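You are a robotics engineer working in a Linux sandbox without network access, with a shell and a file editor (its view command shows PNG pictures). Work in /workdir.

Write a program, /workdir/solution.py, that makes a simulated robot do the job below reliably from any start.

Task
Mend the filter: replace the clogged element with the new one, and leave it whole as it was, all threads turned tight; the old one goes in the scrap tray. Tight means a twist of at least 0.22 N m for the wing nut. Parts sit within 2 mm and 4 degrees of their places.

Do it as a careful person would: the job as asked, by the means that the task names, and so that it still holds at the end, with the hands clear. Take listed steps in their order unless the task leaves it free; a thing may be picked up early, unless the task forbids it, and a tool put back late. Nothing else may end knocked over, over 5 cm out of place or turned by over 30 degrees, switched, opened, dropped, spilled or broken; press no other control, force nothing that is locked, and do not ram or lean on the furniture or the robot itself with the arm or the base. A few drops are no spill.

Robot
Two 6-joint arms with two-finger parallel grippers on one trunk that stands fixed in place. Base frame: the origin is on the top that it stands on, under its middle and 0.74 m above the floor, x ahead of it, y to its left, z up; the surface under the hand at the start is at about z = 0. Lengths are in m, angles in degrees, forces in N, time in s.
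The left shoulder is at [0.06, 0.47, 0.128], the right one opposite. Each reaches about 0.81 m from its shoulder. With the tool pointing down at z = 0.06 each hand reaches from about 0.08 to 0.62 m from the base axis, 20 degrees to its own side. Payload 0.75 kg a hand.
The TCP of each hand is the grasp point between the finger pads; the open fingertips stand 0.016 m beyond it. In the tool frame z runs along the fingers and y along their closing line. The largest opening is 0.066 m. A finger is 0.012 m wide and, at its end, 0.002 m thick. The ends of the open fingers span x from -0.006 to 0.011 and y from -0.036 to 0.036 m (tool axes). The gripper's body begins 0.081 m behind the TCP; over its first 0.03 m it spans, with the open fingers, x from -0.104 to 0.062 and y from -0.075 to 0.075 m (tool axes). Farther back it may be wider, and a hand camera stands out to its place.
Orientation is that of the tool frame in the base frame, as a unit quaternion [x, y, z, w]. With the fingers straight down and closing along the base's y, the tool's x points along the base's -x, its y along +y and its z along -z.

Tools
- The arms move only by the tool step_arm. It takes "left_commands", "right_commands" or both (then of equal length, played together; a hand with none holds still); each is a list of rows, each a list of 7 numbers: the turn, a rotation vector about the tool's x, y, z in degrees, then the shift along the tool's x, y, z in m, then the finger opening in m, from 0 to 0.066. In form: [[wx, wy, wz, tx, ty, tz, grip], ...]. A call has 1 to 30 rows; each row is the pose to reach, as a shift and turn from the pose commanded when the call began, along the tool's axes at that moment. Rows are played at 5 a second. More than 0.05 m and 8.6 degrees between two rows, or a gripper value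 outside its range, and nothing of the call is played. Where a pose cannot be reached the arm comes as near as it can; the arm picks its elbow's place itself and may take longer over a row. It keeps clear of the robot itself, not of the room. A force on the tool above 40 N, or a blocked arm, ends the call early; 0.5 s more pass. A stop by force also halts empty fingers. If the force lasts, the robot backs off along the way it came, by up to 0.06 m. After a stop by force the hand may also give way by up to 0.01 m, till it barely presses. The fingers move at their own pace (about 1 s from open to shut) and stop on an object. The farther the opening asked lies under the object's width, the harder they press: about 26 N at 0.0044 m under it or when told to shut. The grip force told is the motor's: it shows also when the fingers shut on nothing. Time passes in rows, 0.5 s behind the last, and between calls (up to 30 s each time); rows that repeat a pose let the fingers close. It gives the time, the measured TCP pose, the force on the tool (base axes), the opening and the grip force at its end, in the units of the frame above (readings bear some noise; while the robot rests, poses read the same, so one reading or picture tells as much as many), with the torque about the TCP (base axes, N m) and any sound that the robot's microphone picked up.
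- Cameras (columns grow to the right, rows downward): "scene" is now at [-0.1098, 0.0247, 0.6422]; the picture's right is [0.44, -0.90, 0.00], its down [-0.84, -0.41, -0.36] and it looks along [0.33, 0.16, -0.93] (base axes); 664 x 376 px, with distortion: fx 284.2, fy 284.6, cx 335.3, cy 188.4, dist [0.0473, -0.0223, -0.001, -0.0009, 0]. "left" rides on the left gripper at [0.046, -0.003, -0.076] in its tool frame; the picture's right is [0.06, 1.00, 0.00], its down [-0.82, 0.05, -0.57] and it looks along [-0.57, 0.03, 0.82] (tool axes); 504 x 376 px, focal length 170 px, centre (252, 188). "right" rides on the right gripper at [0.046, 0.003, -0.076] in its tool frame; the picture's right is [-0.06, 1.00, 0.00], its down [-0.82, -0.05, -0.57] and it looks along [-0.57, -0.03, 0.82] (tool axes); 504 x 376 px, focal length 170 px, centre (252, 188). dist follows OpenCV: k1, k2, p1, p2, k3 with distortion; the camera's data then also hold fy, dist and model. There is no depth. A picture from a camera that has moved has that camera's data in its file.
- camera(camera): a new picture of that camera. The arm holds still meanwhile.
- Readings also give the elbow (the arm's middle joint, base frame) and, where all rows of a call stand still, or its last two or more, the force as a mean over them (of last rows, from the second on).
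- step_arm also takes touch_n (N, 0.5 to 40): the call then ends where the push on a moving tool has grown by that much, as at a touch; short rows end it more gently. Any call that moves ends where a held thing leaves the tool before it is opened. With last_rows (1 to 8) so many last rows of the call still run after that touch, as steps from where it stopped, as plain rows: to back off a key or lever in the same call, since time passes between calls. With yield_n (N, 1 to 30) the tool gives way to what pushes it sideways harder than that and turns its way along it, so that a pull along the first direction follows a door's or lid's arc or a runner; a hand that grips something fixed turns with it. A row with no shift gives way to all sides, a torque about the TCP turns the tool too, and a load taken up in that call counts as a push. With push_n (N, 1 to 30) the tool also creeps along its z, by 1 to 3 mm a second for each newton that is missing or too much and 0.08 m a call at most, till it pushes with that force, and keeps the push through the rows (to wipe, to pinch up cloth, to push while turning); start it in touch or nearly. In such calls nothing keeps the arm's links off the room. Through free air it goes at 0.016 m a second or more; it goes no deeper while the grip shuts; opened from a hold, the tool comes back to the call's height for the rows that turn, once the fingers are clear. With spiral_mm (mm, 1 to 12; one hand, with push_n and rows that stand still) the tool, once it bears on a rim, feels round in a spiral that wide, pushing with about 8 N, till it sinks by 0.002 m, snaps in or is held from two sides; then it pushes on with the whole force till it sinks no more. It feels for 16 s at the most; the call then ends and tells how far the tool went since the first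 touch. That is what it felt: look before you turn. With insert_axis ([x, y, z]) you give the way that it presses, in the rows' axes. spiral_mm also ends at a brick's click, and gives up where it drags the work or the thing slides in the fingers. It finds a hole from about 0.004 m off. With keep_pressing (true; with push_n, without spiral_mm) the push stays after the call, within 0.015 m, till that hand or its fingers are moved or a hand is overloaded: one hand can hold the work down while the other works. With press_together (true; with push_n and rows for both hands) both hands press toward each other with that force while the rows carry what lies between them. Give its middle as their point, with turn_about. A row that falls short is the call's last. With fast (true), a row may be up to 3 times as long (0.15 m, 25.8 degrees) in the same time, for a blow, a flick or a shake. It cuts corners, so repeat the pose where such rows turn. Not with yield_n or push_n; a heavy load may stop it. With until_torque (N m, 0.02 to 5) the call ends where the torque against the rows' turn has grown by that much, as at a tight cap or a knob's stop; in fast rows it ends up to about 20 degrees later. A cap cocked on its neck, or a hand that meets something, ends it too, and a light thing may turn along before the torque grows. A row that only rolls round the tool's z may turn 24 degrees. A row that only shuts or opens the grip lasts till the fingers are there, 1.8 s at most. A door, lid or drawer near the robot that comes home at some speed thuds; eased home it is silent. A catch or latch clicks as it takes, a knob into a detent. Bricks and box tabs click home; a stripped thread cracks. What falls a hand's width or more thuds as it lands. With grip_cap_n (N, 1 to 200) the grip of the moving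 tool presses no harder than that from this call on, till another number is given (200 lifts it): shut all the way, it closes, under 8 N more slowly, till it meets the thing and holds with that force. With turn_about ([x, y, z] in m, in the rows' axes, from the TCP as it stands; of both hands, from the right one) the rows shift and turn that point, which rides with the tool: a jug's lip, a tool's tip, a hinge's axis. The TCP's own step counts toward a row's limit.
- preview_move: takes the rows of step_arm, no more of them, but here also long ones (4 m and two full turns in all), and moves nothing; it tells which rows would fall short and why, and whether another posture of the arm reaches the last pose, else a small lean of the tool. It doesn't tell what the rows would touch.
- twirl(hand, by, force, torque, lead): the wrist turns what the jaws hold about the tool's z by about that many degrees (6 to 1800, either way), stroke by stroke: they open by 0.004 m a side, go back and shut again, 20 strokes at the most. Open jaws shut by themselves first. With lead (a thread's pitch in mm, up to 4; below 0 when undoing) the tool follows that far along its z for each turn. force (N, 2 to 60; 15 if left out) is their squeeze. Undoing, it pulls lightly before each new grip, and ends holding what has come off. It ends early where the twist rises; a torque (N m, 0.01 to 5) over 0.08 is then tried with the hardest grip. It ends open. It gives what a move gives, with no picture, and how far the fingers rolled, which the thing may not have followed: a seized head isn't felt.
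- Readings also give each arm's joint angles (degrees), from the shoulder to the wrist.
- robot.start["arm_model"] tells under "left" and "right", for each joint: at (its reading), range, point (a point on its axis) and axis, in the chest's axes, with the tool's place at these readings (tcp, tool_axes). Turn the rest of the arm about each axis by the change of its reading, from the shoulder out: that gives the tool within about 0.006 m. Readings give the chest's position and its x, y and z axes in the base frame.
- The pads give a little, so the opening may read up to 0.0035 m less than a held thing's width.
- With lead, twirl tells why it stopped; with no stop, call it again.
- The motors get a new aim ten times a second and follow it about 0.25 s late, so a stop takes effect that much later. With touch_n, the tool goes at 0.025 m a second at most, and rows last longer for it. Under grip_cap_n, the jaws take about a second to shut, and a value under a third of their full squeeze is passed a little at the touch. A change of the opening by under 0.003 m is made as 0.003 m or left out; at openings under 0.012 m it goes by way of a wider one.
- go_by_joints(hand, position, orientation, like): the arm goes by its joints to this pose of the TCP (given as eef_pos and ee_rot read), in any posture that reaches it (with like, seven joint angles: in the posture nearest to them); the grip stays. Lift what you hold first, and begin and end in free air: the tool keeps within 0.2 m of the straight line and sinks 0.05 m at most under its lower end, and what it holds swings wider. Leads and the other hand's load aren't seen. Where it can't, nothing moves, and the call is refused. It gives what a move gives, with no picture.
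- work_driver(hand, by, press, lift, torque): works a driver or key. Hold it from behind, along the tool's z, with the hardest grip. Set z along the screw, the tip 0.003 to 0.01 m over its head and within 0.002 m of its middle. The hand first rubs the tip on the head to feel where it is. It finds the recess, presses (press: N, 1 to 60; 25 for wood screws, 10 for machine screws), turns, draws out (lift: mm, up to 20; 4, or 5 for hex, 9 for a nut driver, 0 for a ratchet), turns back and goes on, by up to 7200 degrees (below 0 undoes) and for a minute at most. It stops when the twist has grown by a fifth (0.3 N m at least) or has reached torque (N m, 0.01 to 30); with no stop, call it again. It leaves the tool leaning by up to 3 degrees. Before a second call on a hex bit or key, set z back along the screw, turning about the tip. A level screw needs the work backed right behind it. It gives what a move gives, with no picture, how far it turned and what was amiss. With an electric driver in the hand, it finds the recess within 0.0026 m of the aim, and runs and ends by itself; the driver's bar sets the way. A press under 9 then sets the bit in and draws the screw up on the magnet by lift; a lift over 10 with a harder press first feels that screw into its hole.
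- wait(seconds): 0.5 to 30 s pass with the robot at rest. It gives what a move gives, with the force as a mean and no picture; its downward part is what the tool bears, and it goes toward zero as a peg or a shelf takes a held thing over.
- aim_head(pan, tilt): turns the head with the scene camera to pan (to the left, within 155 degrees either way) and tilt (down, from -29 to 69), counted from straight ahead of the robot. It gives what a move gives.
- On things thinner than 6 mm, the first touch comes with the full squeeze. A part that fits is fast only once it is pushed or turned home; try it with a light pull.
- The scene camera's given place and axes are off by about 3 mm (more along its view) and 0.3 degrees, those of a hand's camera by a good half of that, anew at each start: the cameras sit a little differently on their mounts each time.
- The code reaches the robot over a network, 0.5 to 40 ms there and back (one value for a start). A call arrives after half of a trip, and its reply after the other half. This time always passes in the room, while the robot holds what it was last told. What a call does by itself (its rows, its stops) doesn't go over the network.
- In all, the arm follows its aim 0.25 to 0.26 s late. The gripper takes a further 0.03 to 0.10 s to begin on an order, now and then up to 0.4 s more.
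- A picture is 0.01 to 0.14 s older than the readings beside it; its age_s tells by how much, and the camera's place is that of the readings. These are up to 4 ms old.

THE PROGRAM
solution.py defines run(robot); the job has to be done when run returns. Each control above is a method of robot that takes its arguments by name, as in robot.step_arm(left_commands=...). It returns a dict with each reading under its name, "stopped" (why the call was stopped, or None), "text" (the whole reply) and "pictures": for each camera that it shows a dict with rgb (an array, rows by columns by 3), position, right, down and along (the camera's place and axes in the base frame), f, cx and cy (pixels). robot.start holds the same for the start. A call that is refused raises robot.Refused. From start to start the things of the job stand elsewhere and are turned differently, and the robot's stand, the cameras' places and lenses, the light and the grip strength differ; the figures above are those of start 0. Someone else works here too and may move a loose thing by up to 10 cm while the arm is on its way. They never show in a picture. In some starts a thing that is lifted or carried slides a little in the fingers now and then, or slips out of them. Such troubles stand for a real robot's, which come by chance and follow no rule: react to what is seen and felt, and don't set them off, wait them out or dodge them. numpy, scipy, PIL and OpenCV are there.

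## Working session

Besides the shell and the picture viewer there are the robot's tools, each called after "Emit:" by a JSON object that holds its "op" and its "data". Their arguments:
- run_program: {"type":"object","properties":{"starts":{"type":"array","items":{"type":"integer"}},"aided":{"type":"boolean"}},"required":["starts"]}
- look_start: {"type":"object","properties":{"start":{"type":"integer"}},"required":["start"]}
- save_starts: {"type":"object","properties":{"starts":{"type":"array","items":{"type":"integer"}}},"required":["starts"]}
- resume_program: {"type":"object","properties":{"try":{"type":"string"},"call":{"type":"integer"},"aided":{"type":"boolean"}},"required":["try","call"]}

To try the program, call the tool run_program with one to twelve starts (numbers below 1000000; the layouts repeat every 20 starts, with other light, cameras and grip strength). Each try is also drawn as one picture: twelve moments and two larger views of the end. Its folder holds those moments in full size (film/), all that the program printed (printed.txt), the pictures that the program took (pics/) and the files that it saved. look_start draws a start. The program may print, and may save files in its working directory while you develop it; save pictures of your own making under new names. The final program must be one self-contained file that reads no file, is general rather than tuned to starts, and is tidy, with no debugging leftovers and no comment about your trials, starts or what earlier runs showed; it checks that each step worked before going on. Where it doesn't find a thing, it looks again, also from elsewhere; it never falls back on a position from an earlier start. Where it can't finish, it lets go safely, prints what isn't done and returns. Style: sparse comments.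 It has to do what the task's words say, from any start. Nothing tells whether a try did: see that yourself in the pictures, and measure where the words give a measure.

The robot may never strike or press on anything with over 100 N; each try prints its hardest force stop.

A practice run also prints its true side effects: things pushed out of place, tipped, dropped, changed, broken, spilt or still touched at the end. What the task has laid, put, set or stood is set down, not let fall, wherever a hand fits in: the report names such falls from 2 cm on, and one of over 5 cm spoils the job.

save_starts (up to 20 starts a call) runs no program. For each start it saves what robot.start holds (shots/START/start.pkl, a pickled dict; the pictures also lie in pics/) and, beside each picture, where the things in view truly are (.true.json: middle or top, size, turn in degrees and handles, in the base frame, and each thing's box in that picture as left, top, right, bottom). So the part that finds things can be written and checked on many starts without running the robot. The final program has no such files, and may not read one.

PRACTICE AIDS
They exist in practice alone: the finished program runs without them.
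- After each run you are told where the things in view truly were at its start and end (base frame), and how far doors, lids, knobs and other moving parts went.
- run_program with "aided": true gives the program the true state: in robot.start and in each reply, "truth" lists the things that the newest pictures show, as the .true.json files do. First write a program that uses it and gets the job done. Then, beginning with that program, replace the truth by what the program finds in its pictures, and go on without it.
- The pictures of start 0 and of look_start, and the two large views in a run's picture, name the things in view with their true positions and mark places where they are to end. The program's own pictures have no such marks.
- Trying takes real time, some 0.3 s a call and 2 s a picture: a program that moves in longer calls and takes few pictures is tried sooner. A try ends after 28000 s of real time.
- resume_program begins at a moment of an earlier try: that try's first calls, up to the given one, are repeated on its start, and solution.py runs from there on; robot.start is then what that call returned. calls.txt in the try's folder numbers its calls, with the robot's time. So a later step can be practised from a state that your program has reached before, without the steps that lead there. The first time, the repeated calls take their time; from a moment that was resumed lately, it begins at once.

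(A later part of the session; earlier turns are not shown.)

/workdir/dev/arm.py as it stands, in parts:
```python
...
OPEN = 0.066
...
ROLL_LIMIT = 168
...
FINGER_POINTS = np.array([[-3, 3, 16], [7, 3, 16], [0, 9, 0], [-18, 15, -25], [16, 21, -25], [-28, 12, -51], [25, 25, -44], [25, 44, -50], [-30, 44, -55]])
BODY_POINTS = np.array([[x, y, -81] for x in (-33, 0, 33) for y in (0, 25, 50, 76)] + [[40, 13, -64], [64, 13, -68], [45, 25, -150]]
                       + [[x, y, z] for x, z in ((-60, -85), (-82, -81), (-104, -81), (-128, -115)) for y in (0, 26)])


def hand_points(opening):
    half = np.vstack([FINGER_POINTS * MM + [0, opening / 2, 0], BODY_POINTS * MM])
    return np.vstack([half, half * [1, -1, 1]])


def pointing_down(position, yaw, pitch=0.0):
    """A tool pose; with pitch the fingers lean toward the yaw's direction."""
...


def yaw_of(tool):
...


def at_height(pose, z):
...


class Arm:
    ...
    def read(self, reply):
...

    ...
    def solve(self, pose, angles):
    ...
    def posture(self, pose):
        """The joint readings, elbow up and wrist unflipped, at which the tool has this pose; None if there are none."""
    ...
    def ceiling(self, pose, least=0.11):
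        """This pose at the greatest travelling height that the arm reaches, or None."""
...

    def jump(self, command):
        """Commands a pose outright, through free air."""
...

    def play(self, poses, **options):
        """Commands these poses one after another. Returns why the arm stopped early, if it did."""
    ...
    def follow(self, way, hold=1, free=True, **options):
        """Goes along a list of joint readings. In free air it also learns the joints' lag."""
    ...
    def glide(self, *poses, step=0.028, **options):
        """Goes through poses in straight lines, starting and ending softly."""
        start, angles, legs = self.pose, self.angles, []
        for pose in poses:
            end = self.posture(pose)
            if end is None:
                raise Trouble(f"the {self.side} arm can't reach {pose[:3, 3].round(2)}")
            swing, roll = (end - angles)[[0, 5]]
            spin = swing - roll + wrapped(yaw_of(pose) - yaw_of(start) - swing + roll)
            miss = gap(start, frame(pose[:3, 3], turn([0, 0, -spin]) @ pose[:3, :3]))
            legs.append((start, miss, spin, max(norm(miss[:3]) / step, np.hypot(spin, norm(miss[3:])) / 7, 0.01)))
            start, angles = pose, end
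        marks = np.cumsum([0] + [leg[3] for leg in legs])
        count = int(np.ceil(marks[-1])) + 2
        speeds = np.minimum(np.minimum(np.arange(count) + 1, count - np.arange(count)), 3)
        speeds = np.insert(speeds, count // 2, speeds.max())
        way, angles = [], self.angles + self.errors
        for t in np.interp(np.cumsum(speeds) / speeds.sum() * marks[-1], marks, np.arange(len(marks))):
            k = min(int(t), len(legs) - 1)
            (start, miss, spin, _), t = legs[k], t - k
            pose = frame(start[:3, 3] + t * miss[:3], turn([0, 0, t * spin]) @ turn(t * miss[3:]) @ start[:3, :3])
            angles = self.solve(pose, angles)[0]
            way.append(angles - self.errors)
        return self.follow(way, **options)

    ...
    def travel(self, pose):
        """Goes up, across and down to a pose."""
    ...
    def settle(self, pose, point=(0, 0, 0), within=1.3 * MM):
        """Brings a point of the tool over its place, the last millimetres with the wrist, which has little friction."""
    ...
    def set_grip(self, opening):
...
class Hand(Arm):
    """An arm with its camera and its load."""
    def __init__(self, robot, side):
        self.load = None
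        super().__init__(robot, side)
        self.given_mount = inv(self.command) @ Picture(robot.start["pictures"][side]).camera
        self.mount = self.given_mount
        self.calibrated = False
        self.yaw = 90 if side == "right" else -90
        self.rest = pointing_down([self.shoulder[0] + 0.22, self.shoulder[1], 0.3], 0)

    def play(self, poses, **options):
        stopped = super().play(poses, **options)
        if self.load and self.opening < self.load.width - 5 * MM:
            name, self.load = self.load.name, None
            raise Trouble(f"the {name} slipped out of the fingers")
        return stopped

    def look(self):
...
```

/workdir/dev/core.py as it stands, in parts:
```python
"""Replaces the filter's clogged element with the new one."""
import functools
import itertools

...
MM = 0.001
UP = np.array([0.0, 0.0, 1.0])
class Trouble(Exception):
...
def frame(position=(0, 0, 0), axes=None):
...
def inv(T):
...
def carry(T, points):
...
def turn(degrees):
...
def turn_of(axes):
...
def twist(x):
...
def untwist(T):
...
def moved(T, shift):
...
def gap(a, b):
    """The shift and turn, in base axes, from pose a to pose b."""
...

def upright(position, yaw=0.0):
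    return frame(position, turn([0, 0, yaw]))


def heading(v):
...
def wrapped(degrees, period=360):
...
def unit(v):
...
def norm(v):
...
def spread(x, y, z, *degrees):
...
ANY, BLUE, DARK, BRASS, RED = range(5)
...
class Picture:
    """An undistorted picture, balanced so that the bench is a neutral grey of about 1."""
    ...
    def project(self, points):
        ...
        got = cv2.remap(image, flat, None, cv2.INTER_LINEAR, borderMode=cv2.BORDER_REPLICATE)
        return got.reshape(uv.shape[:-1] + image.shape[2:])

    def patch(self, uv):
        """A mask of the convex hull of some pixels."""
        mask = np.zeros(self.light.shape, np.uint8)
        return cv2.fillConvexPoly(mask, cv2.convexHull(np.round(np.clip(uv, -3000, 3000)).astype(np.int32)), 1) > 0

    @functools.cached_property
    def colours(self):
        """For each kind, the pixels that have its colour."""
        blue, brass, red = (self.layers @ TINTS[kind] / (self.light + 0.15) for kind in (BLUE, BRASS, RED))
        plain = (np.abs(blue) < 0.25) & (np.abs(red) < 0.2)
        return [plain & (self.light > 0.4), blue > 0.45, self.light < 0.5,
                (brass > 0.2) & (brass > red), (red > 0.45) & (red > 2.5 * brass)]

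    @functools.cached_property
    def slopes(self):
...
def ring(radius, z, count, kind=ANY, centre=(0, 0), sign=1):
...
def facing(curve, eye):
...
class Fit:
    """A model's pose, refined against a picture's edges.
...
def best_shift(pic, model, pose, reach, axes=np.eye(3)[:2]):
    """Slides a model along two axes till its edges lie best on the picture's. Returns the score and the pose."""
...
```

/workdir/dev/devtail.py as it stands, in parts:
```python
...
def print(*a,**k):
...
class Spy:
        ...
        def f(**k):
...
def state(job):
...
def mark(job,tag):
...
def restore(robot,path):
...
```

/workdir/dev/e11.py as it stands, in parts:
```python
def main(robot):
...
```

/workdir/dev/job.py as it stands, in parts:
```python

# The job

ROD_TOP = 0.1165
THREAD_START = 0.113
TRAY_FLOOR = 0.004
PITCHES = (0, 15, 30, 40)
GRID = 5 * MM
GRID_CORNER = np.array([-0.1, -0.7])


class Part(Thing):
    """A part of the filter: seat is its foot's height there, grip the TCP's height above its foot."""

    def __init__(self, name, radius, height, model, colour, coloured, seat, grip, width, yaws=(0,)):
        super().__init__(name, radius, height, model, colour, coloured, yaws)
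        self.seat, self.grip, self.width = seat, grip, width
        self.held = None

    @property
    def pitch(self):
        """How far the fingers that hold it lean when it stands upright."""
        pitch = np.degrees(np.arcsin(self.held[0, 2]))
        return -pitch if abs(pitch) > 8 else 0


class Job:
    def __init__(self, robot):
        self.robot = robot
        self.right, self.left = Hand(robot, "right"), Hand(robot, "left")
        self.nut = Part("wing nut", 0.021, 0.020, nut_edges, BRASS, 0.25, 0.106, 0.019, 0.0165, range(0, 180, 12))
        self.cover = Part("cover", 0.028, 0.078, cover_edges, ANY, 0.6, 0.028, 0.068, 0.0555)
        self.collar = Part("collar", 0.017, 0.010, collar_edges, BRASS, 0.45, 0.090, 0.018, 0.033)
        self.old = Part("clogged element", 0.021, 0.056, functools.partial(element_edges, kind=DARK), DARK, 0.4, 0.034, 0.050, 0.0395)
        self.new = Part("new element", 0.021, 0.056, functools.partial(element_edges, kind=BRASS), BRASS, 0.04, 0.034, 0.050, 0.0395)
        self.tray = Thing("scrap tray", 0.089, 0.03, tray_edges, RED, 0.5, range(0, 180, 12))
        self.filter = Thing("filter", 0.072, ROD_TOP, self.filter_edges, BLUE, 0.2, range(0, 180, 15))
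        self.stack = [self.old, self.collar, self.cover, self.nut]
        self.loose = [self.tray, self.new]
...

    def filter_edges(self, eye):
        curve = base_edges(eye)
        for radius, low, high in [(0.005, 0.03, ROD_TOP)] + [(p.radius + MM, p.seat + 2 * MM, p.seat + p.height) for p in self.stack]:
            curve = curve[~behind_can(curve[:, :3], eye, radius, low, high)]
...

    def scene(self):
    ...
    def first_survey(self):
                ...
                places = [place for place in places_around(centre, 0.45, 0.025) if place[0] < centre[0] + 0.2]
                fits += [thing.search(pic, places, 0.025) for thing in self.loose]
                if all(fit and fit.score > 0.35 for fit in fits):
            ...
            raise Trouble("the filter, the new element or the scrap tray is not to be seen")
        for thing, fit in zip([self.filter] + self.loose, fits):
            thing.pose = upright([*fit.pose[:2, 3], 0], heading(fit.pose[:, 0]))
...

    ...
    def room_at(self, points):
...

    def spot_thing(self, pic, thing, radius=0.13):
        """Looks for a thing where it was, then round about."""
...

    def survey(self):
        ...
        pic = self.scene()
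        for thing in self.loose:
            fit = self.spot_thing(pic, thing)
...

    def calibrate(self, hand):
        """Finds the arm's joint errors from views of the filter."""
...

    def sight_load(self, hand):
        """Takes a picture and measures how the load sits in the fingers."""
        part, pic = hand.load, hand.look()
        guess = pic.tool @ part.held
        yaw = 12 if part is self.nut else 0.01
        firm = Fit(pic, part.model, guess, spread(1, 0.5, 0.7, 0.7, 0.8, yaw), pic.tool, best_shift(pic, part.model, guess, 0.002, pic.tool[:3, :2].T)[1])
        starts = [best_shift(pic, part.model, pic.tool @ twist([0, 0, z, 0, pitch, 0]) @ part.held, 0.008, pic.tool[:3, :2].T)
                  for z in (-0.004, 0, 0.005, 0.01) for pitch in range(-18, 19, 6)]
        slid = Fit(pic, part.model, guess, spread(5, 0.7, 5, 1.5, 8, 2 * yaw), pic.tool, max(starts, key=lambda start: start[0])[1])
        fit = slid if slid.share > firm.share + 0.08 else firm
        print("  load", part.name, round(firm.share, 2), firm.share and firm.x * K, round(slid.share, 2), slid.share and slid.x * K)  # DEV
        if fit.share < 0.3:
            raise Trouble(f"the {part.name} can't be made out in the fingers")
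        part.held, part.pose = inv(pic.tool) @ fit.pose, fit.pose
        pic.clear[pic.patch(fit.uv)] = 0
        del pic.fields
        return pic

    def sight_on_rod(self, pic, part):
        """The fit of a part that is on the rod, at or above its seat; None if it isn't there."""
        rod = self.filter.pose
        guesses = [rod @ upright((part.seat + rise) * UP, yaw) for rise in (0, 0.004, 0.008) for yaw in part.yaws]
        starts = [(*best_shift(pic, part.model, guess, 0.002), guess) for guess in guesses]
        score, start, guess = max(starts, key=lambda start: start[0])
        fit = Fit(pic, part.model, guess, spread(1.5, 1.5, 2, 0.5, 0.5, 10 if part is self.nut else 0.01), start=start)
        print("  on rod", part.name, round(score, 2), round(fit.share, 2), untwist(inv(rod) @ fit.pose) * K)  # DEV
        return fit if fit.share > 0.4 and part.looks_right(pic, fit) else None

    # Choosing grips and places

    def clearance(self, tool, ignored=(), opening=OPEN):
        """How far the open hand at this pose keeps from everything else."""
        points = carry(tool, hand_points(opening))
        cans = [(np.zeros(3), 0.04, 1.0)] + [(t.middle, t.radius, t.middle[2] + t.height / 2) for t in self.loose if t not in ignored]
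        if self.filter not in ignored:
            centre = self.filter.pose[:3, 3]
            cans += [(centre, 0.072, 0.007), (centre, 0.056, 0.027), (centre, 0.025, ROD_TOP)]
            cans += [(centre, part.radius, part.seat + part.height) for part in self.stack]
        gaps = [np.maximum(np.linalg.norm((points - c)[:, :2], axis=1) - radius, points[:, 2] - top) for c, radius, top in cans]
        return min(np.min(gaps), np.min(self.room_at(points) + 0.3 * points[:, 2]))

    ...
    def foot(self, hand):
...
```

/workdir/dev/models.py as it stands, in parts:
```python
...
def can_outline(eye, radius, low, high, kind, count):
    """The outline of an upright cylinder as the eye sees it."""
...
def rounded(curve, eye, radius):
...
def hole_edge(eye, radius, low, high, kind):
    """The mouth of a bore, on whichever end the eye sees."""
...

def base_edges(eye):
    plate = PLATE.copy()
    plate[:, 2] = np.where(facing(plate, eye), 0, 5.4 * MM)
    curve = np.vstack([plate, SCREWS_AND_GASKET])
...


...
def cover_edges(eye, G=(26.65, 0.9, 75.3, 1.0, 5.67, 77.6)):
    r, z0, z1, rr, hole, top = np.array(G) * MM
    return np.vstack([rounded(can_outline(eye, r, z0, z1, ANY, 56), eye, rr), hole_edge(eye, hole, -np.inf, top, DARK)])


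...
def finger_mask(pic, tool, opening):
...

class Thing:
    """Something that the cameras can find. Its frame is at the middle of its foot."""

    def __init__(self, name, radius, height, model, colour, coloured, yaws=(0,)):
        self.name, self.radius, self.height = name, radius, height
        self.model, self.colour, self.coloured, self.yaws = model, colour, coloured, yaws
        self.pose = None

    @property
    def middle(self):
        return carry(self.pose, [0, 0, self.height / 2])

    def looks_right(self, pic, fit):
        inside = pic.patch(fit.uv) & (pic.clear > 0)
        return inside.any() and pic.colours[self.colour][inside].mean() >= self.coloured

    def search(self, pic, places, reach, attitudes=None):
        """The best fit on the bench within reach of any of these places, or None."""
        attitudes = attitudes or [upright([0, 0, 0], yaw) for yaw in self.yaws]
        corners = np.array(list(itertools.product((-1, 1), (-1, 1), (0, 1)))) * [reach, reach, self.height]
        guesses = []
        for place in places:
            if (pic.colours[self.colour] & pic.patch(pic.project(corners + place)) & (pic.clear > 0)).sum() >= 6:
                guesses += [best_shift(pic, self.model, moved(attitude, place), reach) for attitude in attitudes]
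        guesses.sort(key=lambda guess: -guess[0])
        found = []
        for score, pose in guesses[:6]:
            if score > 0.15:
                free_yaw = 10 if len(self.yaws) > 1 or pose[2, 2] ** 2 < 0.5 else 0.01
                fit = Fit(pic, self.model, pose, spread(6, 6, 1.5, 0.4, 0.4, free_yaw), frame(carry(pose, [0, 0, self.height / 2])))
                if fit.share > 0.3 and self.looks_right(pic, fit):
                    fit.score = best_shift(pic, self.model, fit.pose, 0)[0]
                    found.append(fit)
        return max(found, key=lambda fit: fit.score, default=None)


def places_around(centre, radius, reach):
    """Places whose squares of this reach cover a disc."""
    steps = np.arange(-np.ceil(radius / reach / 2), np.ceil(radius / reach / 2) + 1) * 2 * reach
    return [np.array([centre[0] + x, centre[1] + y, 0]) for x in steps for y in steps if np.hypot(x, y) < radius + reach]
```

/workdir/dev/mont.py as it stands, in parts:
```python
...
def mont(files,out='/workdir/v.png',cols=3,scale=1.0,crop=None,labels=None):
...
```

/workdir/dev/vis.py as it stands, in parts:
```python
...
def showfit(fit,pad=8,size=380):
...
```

```bash
cd /workdir && cat dev/devtail.py && cat dev/vis.py && cat dev/e11.py dev/e12.py && cat mk py last && head -60 truth.txt && ls runs
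```

```text
import builtins, pickle, time, traceback
np.set_printoptions(precision=2, suppress=True, linewidth=200)
K=np.array([1000,1000,1000,1,1,1])
LOG=[]
def print(*a,**k):
    with open('out.txt','a') as f: builtins.print(f'[{len(LOG)-1}]',*[round(x,3) if isinstance(x,float) else x for x in a],file=f,**k)
class Spy:
    def __init__(s,r): s._r=r; s.start=r.start; s.Refused=r.Refused; LOG.append(('start',r.start))
    def __getattr__(s,n):
        def f(**k):
            o=getattr(s._r,n)(**k); o['args']=k; LOG.append((n,o))
            if o.get('stopped') : print('   stop:',o['stopped'].replace('stopped in ','').replace('(right hand)','')[:70 if 'as much as was asked' in o['stopped'] else 300])
            for key in o:
                if 'sound' in key or 'heard' in key or 'microphone' in key: print('   sound:',key,o[key])
            return o
        return f
def truth(name):
    for n,o in LOG[::-1]:
        for t in o.get('truth',[]):
            if t['name']==name and 'centre' in t: return t
def state(job):
    parts=['nut','cover','collar','old','new','tray','filter']
    return dict(things={n:(getattr(job,n).pose,getattr(getattr(job,n),'held',None)) for n in parts},
      stack=[n for p in job.stack for n in parts if getattr(job,n) is p],loose=[n for p in job.loose for n in parts if getattr(job,n) is p],
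      rest={k:v for k,v in job.__dict__.items() if k not in parts+['robot','left','right','stack','loose']},
      hands={h.side:({k:v for k,v in h.__dict__.items() if k not in('robot','load','reply')},[n for n in parts if getattr(job,n) is h.load]) for h in (job.left,job.right)})
def mark(job,tag):
    print('==',tag,job.right.reply['clock'],time.time()-T0); pickle.dump(state(job),open(f'state_{tag}.pkl','wb'))
def restore(robot,path):
    s=pickle.load(open(path,'rb'))
    real=robot.start; robot.start=pickle.load(open('/workdir/shots/0/start.pkl','rb')); job=Job(robot); robot.start=real
    for n,(p,h) in s['things'].items(): getattr(job,n).pose=p; getattr(job,n).held=h
    job.stack=[getattr(job,n) for n in s['stack']]; job.loose=[getattr(job,n) for n in s['loose']]; job.__dict__.update(s['rest'])
    for side,(d,load) in s['hands'].items():
        h=getattr(job,side); h.__dict__.update(d); h.load=getattr(job,load[0]) if load else None
    return job
def run(robot):
    global T0; T0=time.time()
    try: main(Spy(robot))
    except Exception: print(traceback.format_exc())
    finally: pickle.dump(LOG,open('log.pkl','wb'))

def steps(job,n=0):
    while job.step():
        n+=1; mark(job,f'{n:02d}')
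    for h in (job.right,job.left):
        if norm(gap(h.pose,h.rest)[:3])>0.05: h.travel(h.rest)
    print('DONE')
import numpy as np, cv2, pickle, json, glob, sys, time
sys.path.insert(0,'/workdir/dev')
from mont import mont
np.set_printoptions(precision=2, suppress=True, linewidth=180)
for _f in ['core','models','arm','job']:
    try: exec(compile(open(f'/workdir/dev/{_f}.py').read(),f'/workdir/dev/{_f}.py','exec'))
    except FileNotFoundError: pass
def gam(a): return (255*(a/255.)**.7).astype(np.uint8)
def zoom(rgb,box,s,pts=None):
    x0,y0,x1,y1=box
    im=cv2.resize(np.ascontiguousarray(rgb[y0:y1,x0:x1]),None,fx=s,fy=s,interpolation=cv2.INTER_CUBIC)
    cols=[(0,255,0),(255,0,255),(0,255,255),(255,255,0),(255,0,0)]
    for k,P in enumerate(pts or []):
        for u,v in P:
            if np.isfinite(u) and abs(u)<5000 and abs(v)<5000: cv2.circle(im,(int(round((u-x0+.5)*s-.5)),int(round((v-y0+.5)*s-.5))),1,cols[k%5],-1)
    return im
def loadpics(run,cam='right'):
    L=pickle.load(open(run+'/log.pkl','rb')); out=[]; last=None
    for tag,o in L:
        if 'right_eef_pos' in o: last=o
        if cam in o.get('pictures',{}): out.append((tag,o['pictures'][cam],last,o))
    return out
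def toolpose(o,side='right'): return frame(o[side+'_eef_pos'],Rot.from_quat(o[side+'_ee_rot']).as_matrix())
def rawrgb(data):
    rgb=np.ascontiguousarray(data['rgb'])
    if 'dist' in data: rgb=cv2.undistort(rgb,np.array([[data['f'],0,data['cx']-.5],[0,data['fy'],data['cy']-.5],[0,0,1]]),np.array(data['dist'],float))
    return rgb
def showfit(fit,pad=8,size=380):
    uv=fit.uv; rgb=rawrgb(fit.pic.data)
    lo=np.maximum(uv.min(0)-pad,0).astype(int); hi=np.minimum(uv.max(0)+pad,rgb.shape[1::-1]).astype(int)
    good=fit.w>0.5
    return zoom(gam(rgb),(*lo,*hi),size/max(hi-lo),[uv[good],uv[~good]])
K=np.array([1000,1000,1000,1,1,1])
class Replay:
    def __init__(s,run):
        s.L=pickle.load(open(run+'/log.pkl','rb')); s.start=s.L[0][1]; s.i=0
    def __getattr__(s,n):
        def f(**k):
            s.i+=1
            if s.i>=len(s.L): raise StopIteration
            assert s.L[s.i][0]==n,(s.i,s.L[s.i][0],n)
            return s.L[s.i][1]
        return f
FITS=[]
_init=Fit.__init__
def _logged(self,*a,**k): _init(self,*a,**k); self.args=a; FITS.append(self)
Fit.__init__=_logged
def main(robot):
    job=Job(robot); job.get_ready(); mark(job,'00'); steps(job)
def main(robot):
    job=restore(robot,'/workdir/runs/014_start13/state_03.pkl'); R=job.right
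    for h in (job.left,R): h.read(robot.start)
    names={'wing nut':'wing nut','cover':'filter cover','collar':'element collar','new element':'new element'}
    for part,spot in ((job.cover,(0.15,-0.25)),(job.nut,(0.33,-0.33)),(job.collar,(0.17,-0.12)),(job.new,(0.16,0.0))):
        for k in range(4):
            job.fetch(part,R)
            z=(0.21,0.17,0.21,0.19)[k]
            R.travel(pointing_down([spot[0]+0.02*(k%2),spot[1]-0.02*(k%2),z],90))
            R.load=None; R.grip=min(OPEN,part.width+0.02)
            R.glide(pointing_down([spot[0]-0.04*(k%2),spot[1]+0.04*(k%2),z],90))
            R.grip=OPEN; R.travel(R.rest); job.scene(); t=truth(names[part.name]); print('DROP',part.name,k,t)
            part.pose=upright([*t['centre'][:2],0],t['yaw']); job.loose.append(part)
            if t['tilt']>10:
                for zz in (0.15,0.08):
                    try: R.travel(pointing_down([*t['centre'][:2],zz],90)); R.look()
                    except Trouble as e: print(e)
                break
#!/bin/bash
cd /workdir; cat dev/core.py dev/models.py dev/arm.py dev/job.py dev/devtail.py dev/$1.py > solution.py; python3 -m py_compile solution.py
#!/bin/bash
rm -f /workdir/v.png; PYTHONPATH=/workdir/dev:/workdir:$PYTHONPATH exec python3 "$@"
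#!/bin/bash
ls -d /workdir/runs/* | tail -${1:-1} | head -1
0 [0.2658, 0.1161, 0.3082] [0.3967, -0.4707, 0.3006] [26.2, 68.8] [-0.1098  0.0247  0.6422] [-0.0, 0.0, 0.128] [0.06, 0.47, 0.0]
     new element [0.288, 0.066, 0.028] [0.042, 0.042, 0.056] -68.0
     filter cover [0.31, -0.07, 0.067] [0.056, 0.056, 0.078] -90.0
     wing nut [0.31, -0.07, 0.116] [0.042, 0.018, 0.02] -90.0
     scrap tray [0.217, 0.201, 0.015] [0.11, 0.14, 0.03] -66.0
     filter leaflet [0.512, -0.035, 0.133] [0.42, 0.193, 0.265] -96.0
     gauging probe [0.22, 0.42, 0.066] [0.023, 0.023, 0.12] -90.0
     probe slide [0.359, 0.482, 0.079] None None
1 [0.2866, 0.0368, 0.2724] [0.2741, -0.2246, 0.3214] [5.1, 67.9] [-0.1032  0.0051  0.643 ] [0.0, -0.0, 0.1281] [0.06, 0.47, 0.0]
     new element [0.196, -0.11, 0.028] [0.042, 0.042, 0.056] 138.0
     filter cover [0.36, -0.12, 0.067] [0.056, 0.056, 0.078] -90.0
     wing nut [0.36, -0.12, 0.116] [0.042, 0.018, 0.02] -90.0
     scrap tray [0.363, 0.004, 0.015] [0.11, 0.14, 0.03] 82.0
     filter leaflet [0.588, -0.115, 0.133] [0.42, 0.193, 0.265] -100.0
     gauging probe [0.27, 0.37, 0.066] [0.023, 0.023, 0.12] -90.0
2 [0.3004, 0.4713, 0.32] [0.2946, -0.3596, 0.3261] [12.4, 68.8] [-0.1053  0.012   0.6422] [0.0, -0.0, 0.1278] [0.06, 0.47, 0.0]
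     new element [0.099, -0.188, 0.028] [0.042, 0.042, 0.056] 12.0
     filter cover [0.26, -0.22, 0.067] [0.056, 0.056, 0.078] -90.0
     wing nut [0.26, -0.22, 0.116] [0.042, 0.018, 0.02] -90.0
     swing arm [0.323, 0.347, 0.08] None None
     probe slide [0.309, 0.332, 0.079] None None
     probe leaflet [0.519, 0.44, 0.133] [0.42, 0.193, 0.265] -90.0
     gauging probe [0.17, 0.27, 0.066] [0.023, 0.023, 0.12] -90.0
     copper test workpiece [0.26, 0.63, 0.008] [0.114, 0.044, 0.016] -90.0
     filter leaflet [0.454, -0.111, 0.133] [0.42, 0.193, 0.265] -92.0
3 [0.3322, 0.1205, 0.2728] [0.3183, -0.1517, 0.2738] [11.9, 58.2] [-0.0928  0.0142  0.6537] [-0.0, -0.0002, 0.1279] [0.06, 0.47, 0.0]
     new element [0.404, 0.043, 0.028] [0.042, 0.042, 0.056] 153.0
     filter cover [0.36, -0.12, 0.067] [0.056, 0.056, 0.078] -90.0
     wing nut [0.36, -0.12, 0.116] [0.042, 0.018, 0.02] -90.0
     scrap tray [0.218, 0.115, 0.015] [0.11, 0.14, 0.03] -50.0
     gauging probe [0.27, 0.37, 0.066] [0.023, 0.023, 0.12] -90.0
     filter leaflet [0.586, -0.069, 0.133] [0.42, 0.193, 0.265] -90.0
     probe slide [0.409, 0.432, 0.079] None None
     swing arm [0.423, 0.447, 0.08] None None
4 [0.3, 0.4693, 0.3233] [0.3145, -0.2762, 0.3278] [15.3, 68.5] [-0.1058  0.0148  0.6424] [-0.0, 0.0, 0.128] [0.06, 0.47, 0.0]
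     new element [0.249, 0.005, 0.028] [0.042, 0.042, 0.056] 33.0
     filter cover [0.31, -0.17, 0.067] [0.056, 0.056, 0.078] -90.0
     wing nut [0.31, -0.17, 0.116] [0.042, 0.018, 0.02] -90.0
     swing arm [0.373, 0.397, 0.08] None None
     probe slide [0.359, 0.382, 0.079] None None
     gauging probe [0.22, 0.32, 0.066] [0.023, 0.023, 0.12] -90.0
     probe leaflet [0.569, 0.49, 0.133] [0.42, 0.193, 0.265] -90.0
     copper test workpiece [0.31, 0.68, 0.008] [0.114, 0.044, 0.016] -90.0
     scrap tray [0.359, -0.039, 0.015] [0.11, 0.14, 0.03] -8.0
     filter leaflet [0.56, -0.039, 0.133] [0.42, 0.193, 0.265] -95.0
5 [0.3959, 0.4696, 0.2673] [0.3293, -0.257, 0.2745] [19.4, 57.3] [-0.0943  0.0232  0.6548] [-0.0001, 0.0, 0.128] [0.06, 0.47, 0.0]
     new element [0.234, -0.131, 0.028] [0.042, 0.042, 0.056] -164.0
     filter cover [0.36, -0.17, 0.067] [0.056, 0.056, 0.078] -90.0
     wing nut [0.36, -0.17, 0.116] [0.042, 0.018, 0.02] -90.0
     swing arm [0.423, 0.397, 0.08] None None
     probe slide [0.409, 0.382, 0.079] None None
     gauging probe [0.27, 0.32, 0.066] [0.023, 0.023, 0.12] -90.0
     probe leaflet [0.619, 0.49, 0.133] [0.42, 0.193, 0.265] -90.0
     filter leaflet [0.585, -0.243, 0.133] [0.42, 0.193, 0.265] -78.0
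     copper test workpiece [0.36, 0.68, 0.008] [0.114, 0.044, 0.016] -90.0
     scrap tray [0.35, 0.139, 0.015] [0.11, 0.14, 0.03] -55.0
6 [0.2831, 0.0551, 0.2729] [0.2745, -0.2248, 0.3278] [-25.9, 51.7] [-0.0922 -0.033   0.6619] [-0.0, -0.0, 0.1279] [0.06, 0.47, 0.0]
     new element [0.317, -0.024, 0.028] [0.042, 0.042, 0.056] 140.0
     filter cover [0.31, -0.12, 0.067] [0.056, 0.056, 0.078] -90.0
     wing nut [0.31, -0.12, 0.116] [0.042, 0.018, 0.02] -90.0
002_start4
003_start4
004_start4
005_start4
006_start4
007_start0
007_start1
007_start18
007_start2
007_start7
008_start1
009_start4
010_start4
011_start1
012_start1
013_start1
014_start13
014_start3
015_start13
016_start13
017_start13
018_start13
```

```bash
cd /workdir && cp dev/job.py dev/job_v2.py && cp dev/models.py dev/models_v2.py && cp dev/arm.py dev/arm_v2.py && cp dev/core.py dev/core_v2.py && python3 - <<'EOF'
import re
def sub(path, old, new, count=1):
    s=open(path).read(); assert s.count(old)>=1,(path,old); open(path,'w').write(s.replace(old,new,count))
# core
sub('dev/core.py','import functools\n','import copy\nimport functools\n')
sub('dev/core.py','''    @functools.cached_property
    def colours(self):''','''    def without(self, masks):
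        pic = copy.copy(self)
        pic.clear = self.clear * ~np.any([self.clear == 0, *masks], axis=0)
        vars(pic).pop("fields", None)
        return pic

    @functools.cached_property
    def colours(self):''')
sub('dev/core.py','''def upright(position''','''def swing(a, b):
    """The least turn from one direction to another."""
    return turn(unit(np.cross(a, b)) * np.degrees(np.arccos(np.clip(a @ b, -1, 1))))


def upright(position''')
# models
sub('dev/models.py','''    return np.vstack([rounded(can_outline(eye, r, z0, z1, ANY, 56), eye, rr), hole_edge(eye, hole, -np.inf, top, DARK)])
''','''    outline = rounded(can_outline(eye, r, z0, z1, ANY, 56), eye, rr)
    if eye[2] > top:
        return np.vstack([outline, ring(hole, top, 14, DARK)])
    groove = ring(r + rr, 73.2 * MM, 70)
    return np.vstack([outline, groove[facing(groove, eye)]])
''')
s=open('dev/models.py').read()
s=s[:s.index('class Thing:')]+'''class Thing:
    """Something that the cameras can find. Its frame is at the middle of its foot."""

    def __init__(self, name, radius, height, model, colour, coloured, yaws=(0,)):
        self.name, self.radius, self.height = name, radius, height
        self.model, self.colour, self.coloured, self.yaws = model, colour, coloured, yaws
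        self.pose, self.level, self.fallen = None, 0.0, False

    @property
    def middle(self):
        return carry(self.pose, self.height / 2 * UP)

    @property
    def spot(self):
        """The point under its middle of the surface that it rests on."""
        return np.r_[self.middle[:2], self.level]

    def attitudes(self):
        return [upright([0, 0, 0], yaw) for yaw in self.yaws]

    def looks_right(self, pic, fit):
        inside = pic.patch(fit.uv) & (pic.clear > 0)
        return inside.any() and pic.colours[self.colour][inside].mean() >= self.coloured

    def search(self, pic, places, reach):
        """The best fit within reach of any of these places, or None."""
        corners = np.array(list(itertools.product((-1, 1), (-1, 1), (0, 1)))) * [reach, reach, self.height]
        attitudes, guesses, found = self.attitudes(), [], []
        for place in places:
            if (pic.colours[self.colour] & pic.patch(pic.project(corners + place)) & (pic.clear > 0)).sum() >= 6:
                guesses += [(*best_shift(pic, self.model, moved(attitude, place), reach), place[2]) for attitude in attitudes]
        for score, pose, level in sorted(guesses, key=lambda guess: -guess[0])[:20 if self.fallen else 6]:
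            if score > 0.15:
                yaw = 10 if len(self.yaws) > 1 or abs(pose[2, 2]) < 0.9 else 0.01
                tilt = 3 if self.fallen else 0.4
                fit = Fit(pic, self.model, pose, spread(6, 6, 1.5, tilt, tilt, yaw), frame(carry(pose, self.height / 2 * UP)))
                if fit.share > 0.3 and self.looks_right(pic, fit):
                    fit.score, fit.level = best_shift(pic, self.model, fit.pose, 0)[0], level
                    found.append(fit)
        return max(found, key=lambda fit: fit.score, default=None)


class Part(Thing):
    """A part of the filter.

    seat is its foot's height on the rod, grip the height above its foot at which the pads hold it,
    and falls lists the tilts in which it can come to lie.
    """

    def __init__(self, name, radius, height, model, colour, coloured, seat, grip, width, falls=([90, 0, 0],), yaws=(0,)):
        super().__init__(name, radius, height, model, colour, coloured, yaws)
        self.seat, self.grip, self.width, self.falls = seat, grip, width, falls
        self.two_way = len(falls) == 1
        self.hull = np.vstack([ring(width / 2, z, 36)[:, :3] for z in (0, height)])
        self.held = None

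    @property
    def stands(self):
        return self.pose[2, 2] > 0.95

    def resting(self, axes, spot):
        return frame(spot - np.r_[axes[:2, 2] * self.height / 2, (self.hull @ axes[2]).min()], axes)

    def attitudes(self):
        tilts = [turn(fall) for fall in self.falls] if self.fallen else []
        return super().attitudes() + [self.resting(turn([0, 0, yaw]) @ tilt, np.zeros(3)) for tilt in tilts
                                      for yaw in (self.yaws if tilt[2, 2] < -0.99 else range(0, 180 if self.two_way else 360, 12))]

    def gripped(self, pose, yaw, pitch=0):
        """The tool pose that holds it in this pose, the fingertips clear of what it rests on."""
        height, margin = (self.grip, 2 * MM) if pose[2, 2] > 0.95 else (self.height / 2, MM)
        tool = pointing_down(carry(pose, height * UP), yaw, pitch) @ frame(-0.01 * UP)
        return moved(tool, max(0, carry(pose, self.hull)[:, 2].min() + margin - carry(tool, TIPS)[:, 2].min()) * UP)

    def span(self, held):
        return np.ptp(self.hull @ held[1, :3])

    def lean(self, held):
        """The pitch of the fingers at which it stands upright when it is held so."""
        return wrapped(-heading([-held[2, 2], held[0, 2]]), 180 if self.two_way else 360)


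def places_around(centre, radius, reach):
    """Places whose squares of this reach cover a disc."""
    steps = np.arange(-np.ceil(radius / reach / 2), np.ceil(radius / reach / 2) + 1) * 2 * reach
    return [np.array([centre[0] + x, centre[1] + y, 0]) for x in steps for y in steps if np.hypot(x, y) < radius + reach]
'''
open('dev/models.py','w').write(s)
# arm
sub('dev/arm.py','''BODY_POINTS = np.array([[x, y, -81] for x in (-33, 0, 33) for y in (0, 25, 50, 76)] + [[40, 13, -64], [64, 13, -68], [45, 25, -150]]
                       + [[x, y, z] for x, z in ((-60, -85), (-82, -81), (-104, -81), (-128, -115)) for y in (0, 26)])


def hand_points(opening):
    half = np.vstack([FINGER_POINTS * MM + [0, opening / 2, 0], BODY_POINTS * MM])
    return np.vstack([half, half * [1, -1, 1]])
''','''BODY_POINTS = np.array([[x, y, -81] for x in (-33, 0, 33) for y in (0, 25, 50, 76)] + [[40, 13, -64], [64, 13, -68]]
                       + [[x, y, z] for x, z in ((-60, -85), (-82, -81), (-104, -81), (-128, -115)) for y in (0, 26)]
                       + [[x, 25, z] for x in (-45, 45) for z in (-115, -150, -185, -220)])
TIPS = FINGER_POINTS[:2] * MM


def both_sides(points, opening=0.0):
    half = points * MM + [0, opening / 2, 0]
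    return np.vstack([half, half * [1, -1, 1]])


def opening_for(width):
    return min(width + 0.024, OPEN)
''')
sub('dev/arm.py','''        if self.load and self.opening < self.load.width - 5 * MM:
            name, self.load = self.load.name, None
            raise Trouble(f"the {name} slipped out of the fingers")
''','''        if self.load and (self.opening < self.span - 5 * MM or "left the tool" in (stopped or "")):
            part, self.load = self.load, None
            part.pose = self.pose @ part.held
            raise Trouble(f"the {part.name} slipped out of the fingers")
''')
sub('dev/arm.py','''        self.load = None
        super().__init__(robot, side)''','''        self.load, self.span = None, OPEN
        super().__init__(robot, side)''')
sub('dev/arm.py','''            swing, roll = (end - angles)[[0, 5]]
            spin = swing - roll + wrapped(yaw_of(pose) - yaw_of(start) - swing + roll)''','''            rough = (end - angles)[0] - (end - angles)[5]
            spin = rough + wrapped(yaw_of(pose) - yaw_of(start) - rough)''')
EOF
grep -n "left the tool" runs/014_start3/*.txt | cut -c1-400 | head; sed -n 1,12p runs/014_start3/calls.txt | cut -c1-200
```

```text
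runs/014_start3/out.txt:68:[112]    stop: row 5 : the held thing left the tool; the commanded pose is now the measured one
1 1.8 s go_by_joints
2 3.5 s go_by_joints
3 4.7 s aim_head
4 4.7 s camera
5 11.7 s step_arm
6 11.7 s camera
7 11.7 s camera
8 15.1 s step_arm
9 15.1 s camera
10 17.9 s step_arm
11 17.9 s camera
12 22.1 s step_arm
```

```bash
cd /workdir && python3 - <<'EOF'
old=open('dev/job_v2.py').read()
def piece(a,b): return old[old.index(a):old.index(b)]
head='''

# The job

ROD_TOP = 0.1165
THREAD_START = 0.113
OVER_ROD = ROD_TOP + 0.035
TRAY_FLOOR = 0.004
BLOCK_TOP = 0.025
YAWS = range(0, 360, 15)
PITCHES = (0, 15, 30, 40)
GRID = 5 * MM
GRID_CORNER = np.array([-0.1, -0.7])


class Job:
    def __init__(self, robot):
        self.robot = robot
        self.hands = self.right, self.left = Hand(robot, "right"), Hand(robot, "left")
        self.nut = Part("wing nut", 0.021, 0.020, nut_edges, BRASS, 0.25, 0.106, 0.009, 0.0165, NUT_FALLS, range(0, 180, 12))
        self.nut.hull = NUT_HULL
        self.cover = Part("cover", 0.028, 0.078, cover_edges, ANY, 0.6, 0.028, 0.058, 0.0555, ([90, 0, 0], [180, 0, 0]))
        self.collar = Part("collar", 0.017, 0.010, collar_edges, BRASS, 0.45, 0.090, 0.008, 0.033)
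        self.old = Part("clogged element", 0.021, 0.056, functools.partial(element_edges, kind=DARK), DARK, 0.4, 0.034, 0.040, 0.0395)
        self.new = Part("new element", 0.021, 0.056, functools.partial(element_edges, kind=BRASS), BRASS, 0.04, 0.034, 0.040, 0.0395)
        self.tray = Thing("scrap tray", 0.089, 0.03, tray_edges, RED, 0.5, range(0, 180, 12))
        self.filter = Thing("filter", 0.072, ROD_TOP, self.filter_edges, BLUE, 0.2, range(0, 180, 15))
        self.order = [self.new, self.collar, self.cover, self.nut]
        self.stack = [self.old, self.collar, self.cover, self.nut]
        self.loose = [self.new]
        self.scene_shift = np.zeros(3)
        self.room = None
        self.scrapped = self.tight = self.unseated = self.regrip = False

    # Finding things

'''
find=piece('    def filter_edges','    def spot_thing')
find=find.replace("for thing in self.loose]","for thing in (self.tray, self.new)]").replace("zip([self.filter] + self.loose, fits)","zip((self.filter, self.tray, self.new), fits)")
find+='''    def places(self, centre, radius):
        return [place for place in places_around(centre, radius, 0.025) if self.room_at(place) > -0.02]

    def others_out(self, pic, thing):
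        parts = [part for part in self.stack + self.loose if part is not thing]
        return pic.without(pic.patch(pic.project(carry(part.pose, 1.05 * part.hull))) for part in parts)

    def spot_thing(self, pic, thing):
        """Looks for a thing where it was, then round about."""
        near = thing.search(pic, [thing.spot], 0.014)
        if near and near.score > 0.45:
            return near
        fit = thing.search(self.others_out(pic, thing), self.places(thing.spot, 0.13), 0.025)
        return max((f for f in (near, fit) if f and f.score > 0.35), key=lambda f: f.score, default=None)

    def survey(self):
        """Follows loose things that have been moved."""
        pic = self.scene()
        for thing in [self.tray] + self.loose:
            fit = None if thing.fallen else self.spot_thing(pic, thing)
            print("survey", thing.name, fit and (fit.score, gap(thing.pose, fit.pose)[:3] * 1000))  # DEV
            if fit and fit.score > 0.45 and norm(gap(thing.pose, fit.pose)[:2]) > 0.015:
                thing.pose, thing.level = upright([*fit.pose[:2, 3], fit.level], heading(fit.pose[:, 0])), fit.level

    def views(self, spot):
        """Pictures of the bench round a spot, then from the head, then from round the filter."""
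        hand, rod = self.right, self.filter.pose[:3, 3]
        for centre, back, turns in ((spot, 0.06, (0, 70, -70)), (None, 0, ()), (rod, -0.04, (90, 180, 270, 0)), (rod, 0.2, (90, 270, 20))):
            if centre is None:
                self.withdraw(hand)
                yield self.scene()
            for extra in turns:
                yaw = heading(centre - hand.shoulder) + extra
                tool = self.best_tool(hand, [pointing_down(centre + turn([0, 0, yaw]) @ [-back, 0, 0.19], yaw)])
                if tool is not None:
                    self.use(hand)
                    hand.travel(tool)
                    yield hand.look()

    def find(self, part):
        """Finds a part that isn't where it should be: on the rod, or wherever it has come to lie."""
        hand, rod, last = self.right, self.filter.pose[:3, 3], part.middle * [1, 1, 0]
        hand.grip = OPEN
        for yaw in (hand.yaw, hand.yaw - 70) if norm(last - rod) < 0.06 else ():
            self.use(hand)
            hand.travel(pointing_down(rod + (OVER_ROD + 0.015) * UP, yaw))
            self.stack.append(part)
            if self.sight_top():
                return
        part.fallen = True
        top = [rod + (self.stack[-1].seat + self.stack[-1].height) * UP] if self.stack else []
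        raised = top + [rod + BLOCK_TOP * UP + [x, y, 0] for x in (-0.022, 0.022) for y in (-0.022, 0.022)]
        fits = []
        for count, pic in enumerate(self.views(last)):
            fit = part.search(self.others_out(pic, part), self.places(last, 0.15 if count == 0 else 0.3) + raised, 0.025)
            print("  search", part.name, fit and (fit.score, fit.share, fit.level, untwist(fit.pose) * K))  # DEV
            fits += [fit] if fit and fit.score > 0.4 else []
            if any(fit.score > 0.65 - 0.04 * count for fit in fits):
                break
        if not fits:
            raise Trouble(f"the {part.name} is not to be seen")
        fit = max(fits, key=lambda fit: fit.score)
        part.pose, part.level = fit.pose, fit.level
        self.loose.append(part)

'''
cal=piece('    def calibrate','    def sight_load').replace("for thing in self.loose:","for thing in (self.tray, self.new):")
rest='''    def sight_load(self, hand):
        """Takes a picture and measures how the load sits in the fingers. Returns the rest of the picture, and whether it could."""
        part, pic = hand.load, hand.look()
        guess, across = pic.tool @ part.held, pic.tool[:3, :2].T
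        yaw = 12 if part is self.nut else 3 if part.fallen else 0.01
        firm = Fit(pic, part.model, guess, spread(1, 0.5, 0.7, 0.7, 0.8, yaw), pic.tool, best_shift(pic, part.model, guess, 0.002, across)[1])
        starts = [best_shift(pic, part.model, pic.tool @ twist([0, 0, z, 0, pitch, 0]) @ part.held, 0.008, across)
                  for z in (-0.004, 0, 0.005, 0.01) for pitch in range(-18, 19, 6)]
        slid = Fit(pic, part.model, guess, spread(5, 0.7, 5, 1.5, 8, 2 * yaw), pic.tool, max(starts, key=lambda start: start[0])[1])
        fit = slid if slid.share > firm.share + 0.08 else firm
        print("  load", part.name, round(firm.share, 2), firm.share and firm.x * K, round(slid.share, 2), slid.share and slid.x * K)  # DEV
        if fit.share > 0.3:
            part.held = inv(pic.tool) @ fit.pose
        return pic.without([pic.patch(pic.project(carry(pic.tool @ part.held, 1.05 * part.hull)))]), fit.share > 0.3

    def sight_top(self):
        """Sights the top part on the rod, at or above its seat. If it isn't there, it is lost."""
        part, rod, pic = self.stack[-1], self.filter.pose, self.right.look()
        guesses = [rod @ upright((part.seat + rise) * UP, yaw) for rise in (0, 0.004, 0.008, 0.012) for yaw in part.yaws]
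        score, start, guess = max([(*best_shift(pic, part.model, guess, 0.002), guess) for guess in guesses], key=lambda start: start[0])
        fit = Fit(pic, part.model, guess, spread(1.5, 1.5, 2, 0.5, 0.5, 10 if part is self.nut else 0.01), start=start)
        print("  on rod", part.name, round(score, 2), round(fit.share, 2), untwist(inv(rod) @ fit.pose) * K)  # DEV
        if fit.share < 0.4 or not part.looks_right(pic, fit):
            self.stack.pop()
            return False
        part.pose, part.fallen = fit.pose, False
        self.unseated = part is not self.nut and fit.pose[2, 3] > part.seat + 3.5 * MM
        return True

    def check_top(self):
        name = self.stack[-1].name
        if not self.sight_top():
            raise Trouble(f"the {name} isn't to be seen on the rod")

    # Choosing grips and places

    def obstacles(self, ignored):
        """Rounded upright boxes round everything known: frame, half length, half width, rounding and top."""
        base, tray = self.filter.pose, self.tray.pose
        boxes = [(np.eye(4), 0, 0, 0.04, 1.0), (base, 0.041, 0.051, 0.006, 0.007), (base, 0.036, 0.036, 0, 0.027), (base, 0.009, 0.056, 0, 0.027)]
        boxes += [(tray @ frame([0.053 * side, 0, 0]), 0, 0.066, 0.004, 0.03) for side in (1, -1)]
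        boxes += [(tray @ frame([0, 0.068 * side, 0]), 0.051, 0, 0.004, 0.03) for side in (1, -1)]
        if self.filter not in ignored:
            boxes.append((base, 0, 0, 0.004 if any(part.level > 0.05 for part in ignored) else 0.025, ROD_TOP))
            boxes += [(base, 0, 0, part.radius, part.seat + part.height - MM) for part in self.stack]
        for part in self.loose:
            if part not in ignored:
                hull = carry(part.pose, part.hull)
                boxes.append((frame(part.spot * [1, 1, 0]), 0, 0, np.linalg.norm((hull - part.spot)[:, :2], axis=1).max(), hull[:, 2].max()))
        return boxes

    def clearance(self, tool, boxes, width):
        """How far the hand at this pose keeps from everything else, as it closes on this width."""
        body = carry(tool, both_sides(BODY_POINTS))
        points = np.vstack([body] + [carry(tool, both_sides(FINGER_POINTS, opening)) for opening in (width, opening_for(width))])
        gaps = [self.room_at(points) + 0.3 * points[:, 2], 10 * (body[:, 2] - 0.01)]
        for pose, half_x, half_y, rounding, top in boxes:
            outside = np.maximum(np.abs(carry(inv(pose), points)[:, :2]) - [half_x, half_y], 0)
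            gaps.append(np.maximum(np.linalg.norm(outside, axis=1) - rounding, points[:, 2] - top))
        return np.concatenate(gaps).min()

    def best_tool(self, hand, tools, ignored=(), widths=None, costs=None):
        """The best of these tool poses that is clear and in reach, from above too; None if there is none."""
        boxes, options = self.obstacles(ignored), []
        for tool, width, cost in zip(tools, widths or itertools.repeat(OPEN), costs or itertools.repeat(0)):
            clearance = self.clearance(tool, boxes, width)
            leans = norm(tool[:2, 2]) > 0.14
            awkward = heading(tool[:, 2]) - heading(tool[:3, 3] - hand.shoulder) if leans else yaw_of(tool) - hand.yaw
            if clearance > 0.0015:
                options.append((cost + abs(wrapped(awkward)) / 90 - min(clearance, 0.025) / 0.01, tool))
        for _, tool in sorted(options, key=lambda option: option[0]):
            if hand.posture(tool) is not None and hand.ceiling(tool, 0.135) is not None:
                return tool
        return None

    def tool_at(self, hand, part, spot, pitch):
        """The best tool pose that holds a part standing on this spot."""
        tools = [part.gripped(frame(spot), yaw, pitch) for yaw in YAWS]
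        return self.best_tool(hand, tools, [part], [part.width] * len(tools))

    def grasp(self, hand, part, pitch, ignored=(), near=None):
        """The grip on a loose part that comes nearest to holding it upright with this pitch."""
        if abs(part.pose[2, 2]) < 0.95:
            yaws = heading(part.pose[:, 2]) + np.array([0, 180])
        else:
            yaws = heading(part.pose[:, 0]) + np.arange(0, 360, 90) if part is self.nut else YAWS
        tools = [part.gripped(part.pose, yaw, lean) for yaw in yaws for lean in (PITCHES if part.stands else range(-40, 51, 10))]
        holds = [inv(tool) @ part.pose for tool in tools]
        widths = [part.span(held) for held in holds]
        costs = [abs(part.lean(held) - pitch) / 4 + 9 * (width > part.width + 0.01) for held, width in zip(holds, widths)]
        if near is not None:
            costs = [cost + norm(gap(tool, near)[3:]) / 15 for cost, tool in zip(costs, tools)]
        return self.best_tool(hand, tools, [part, *ignored], widths, costs)

    def grip_for_tray(self):
        """The first hand and pitch that reach into the tray."""
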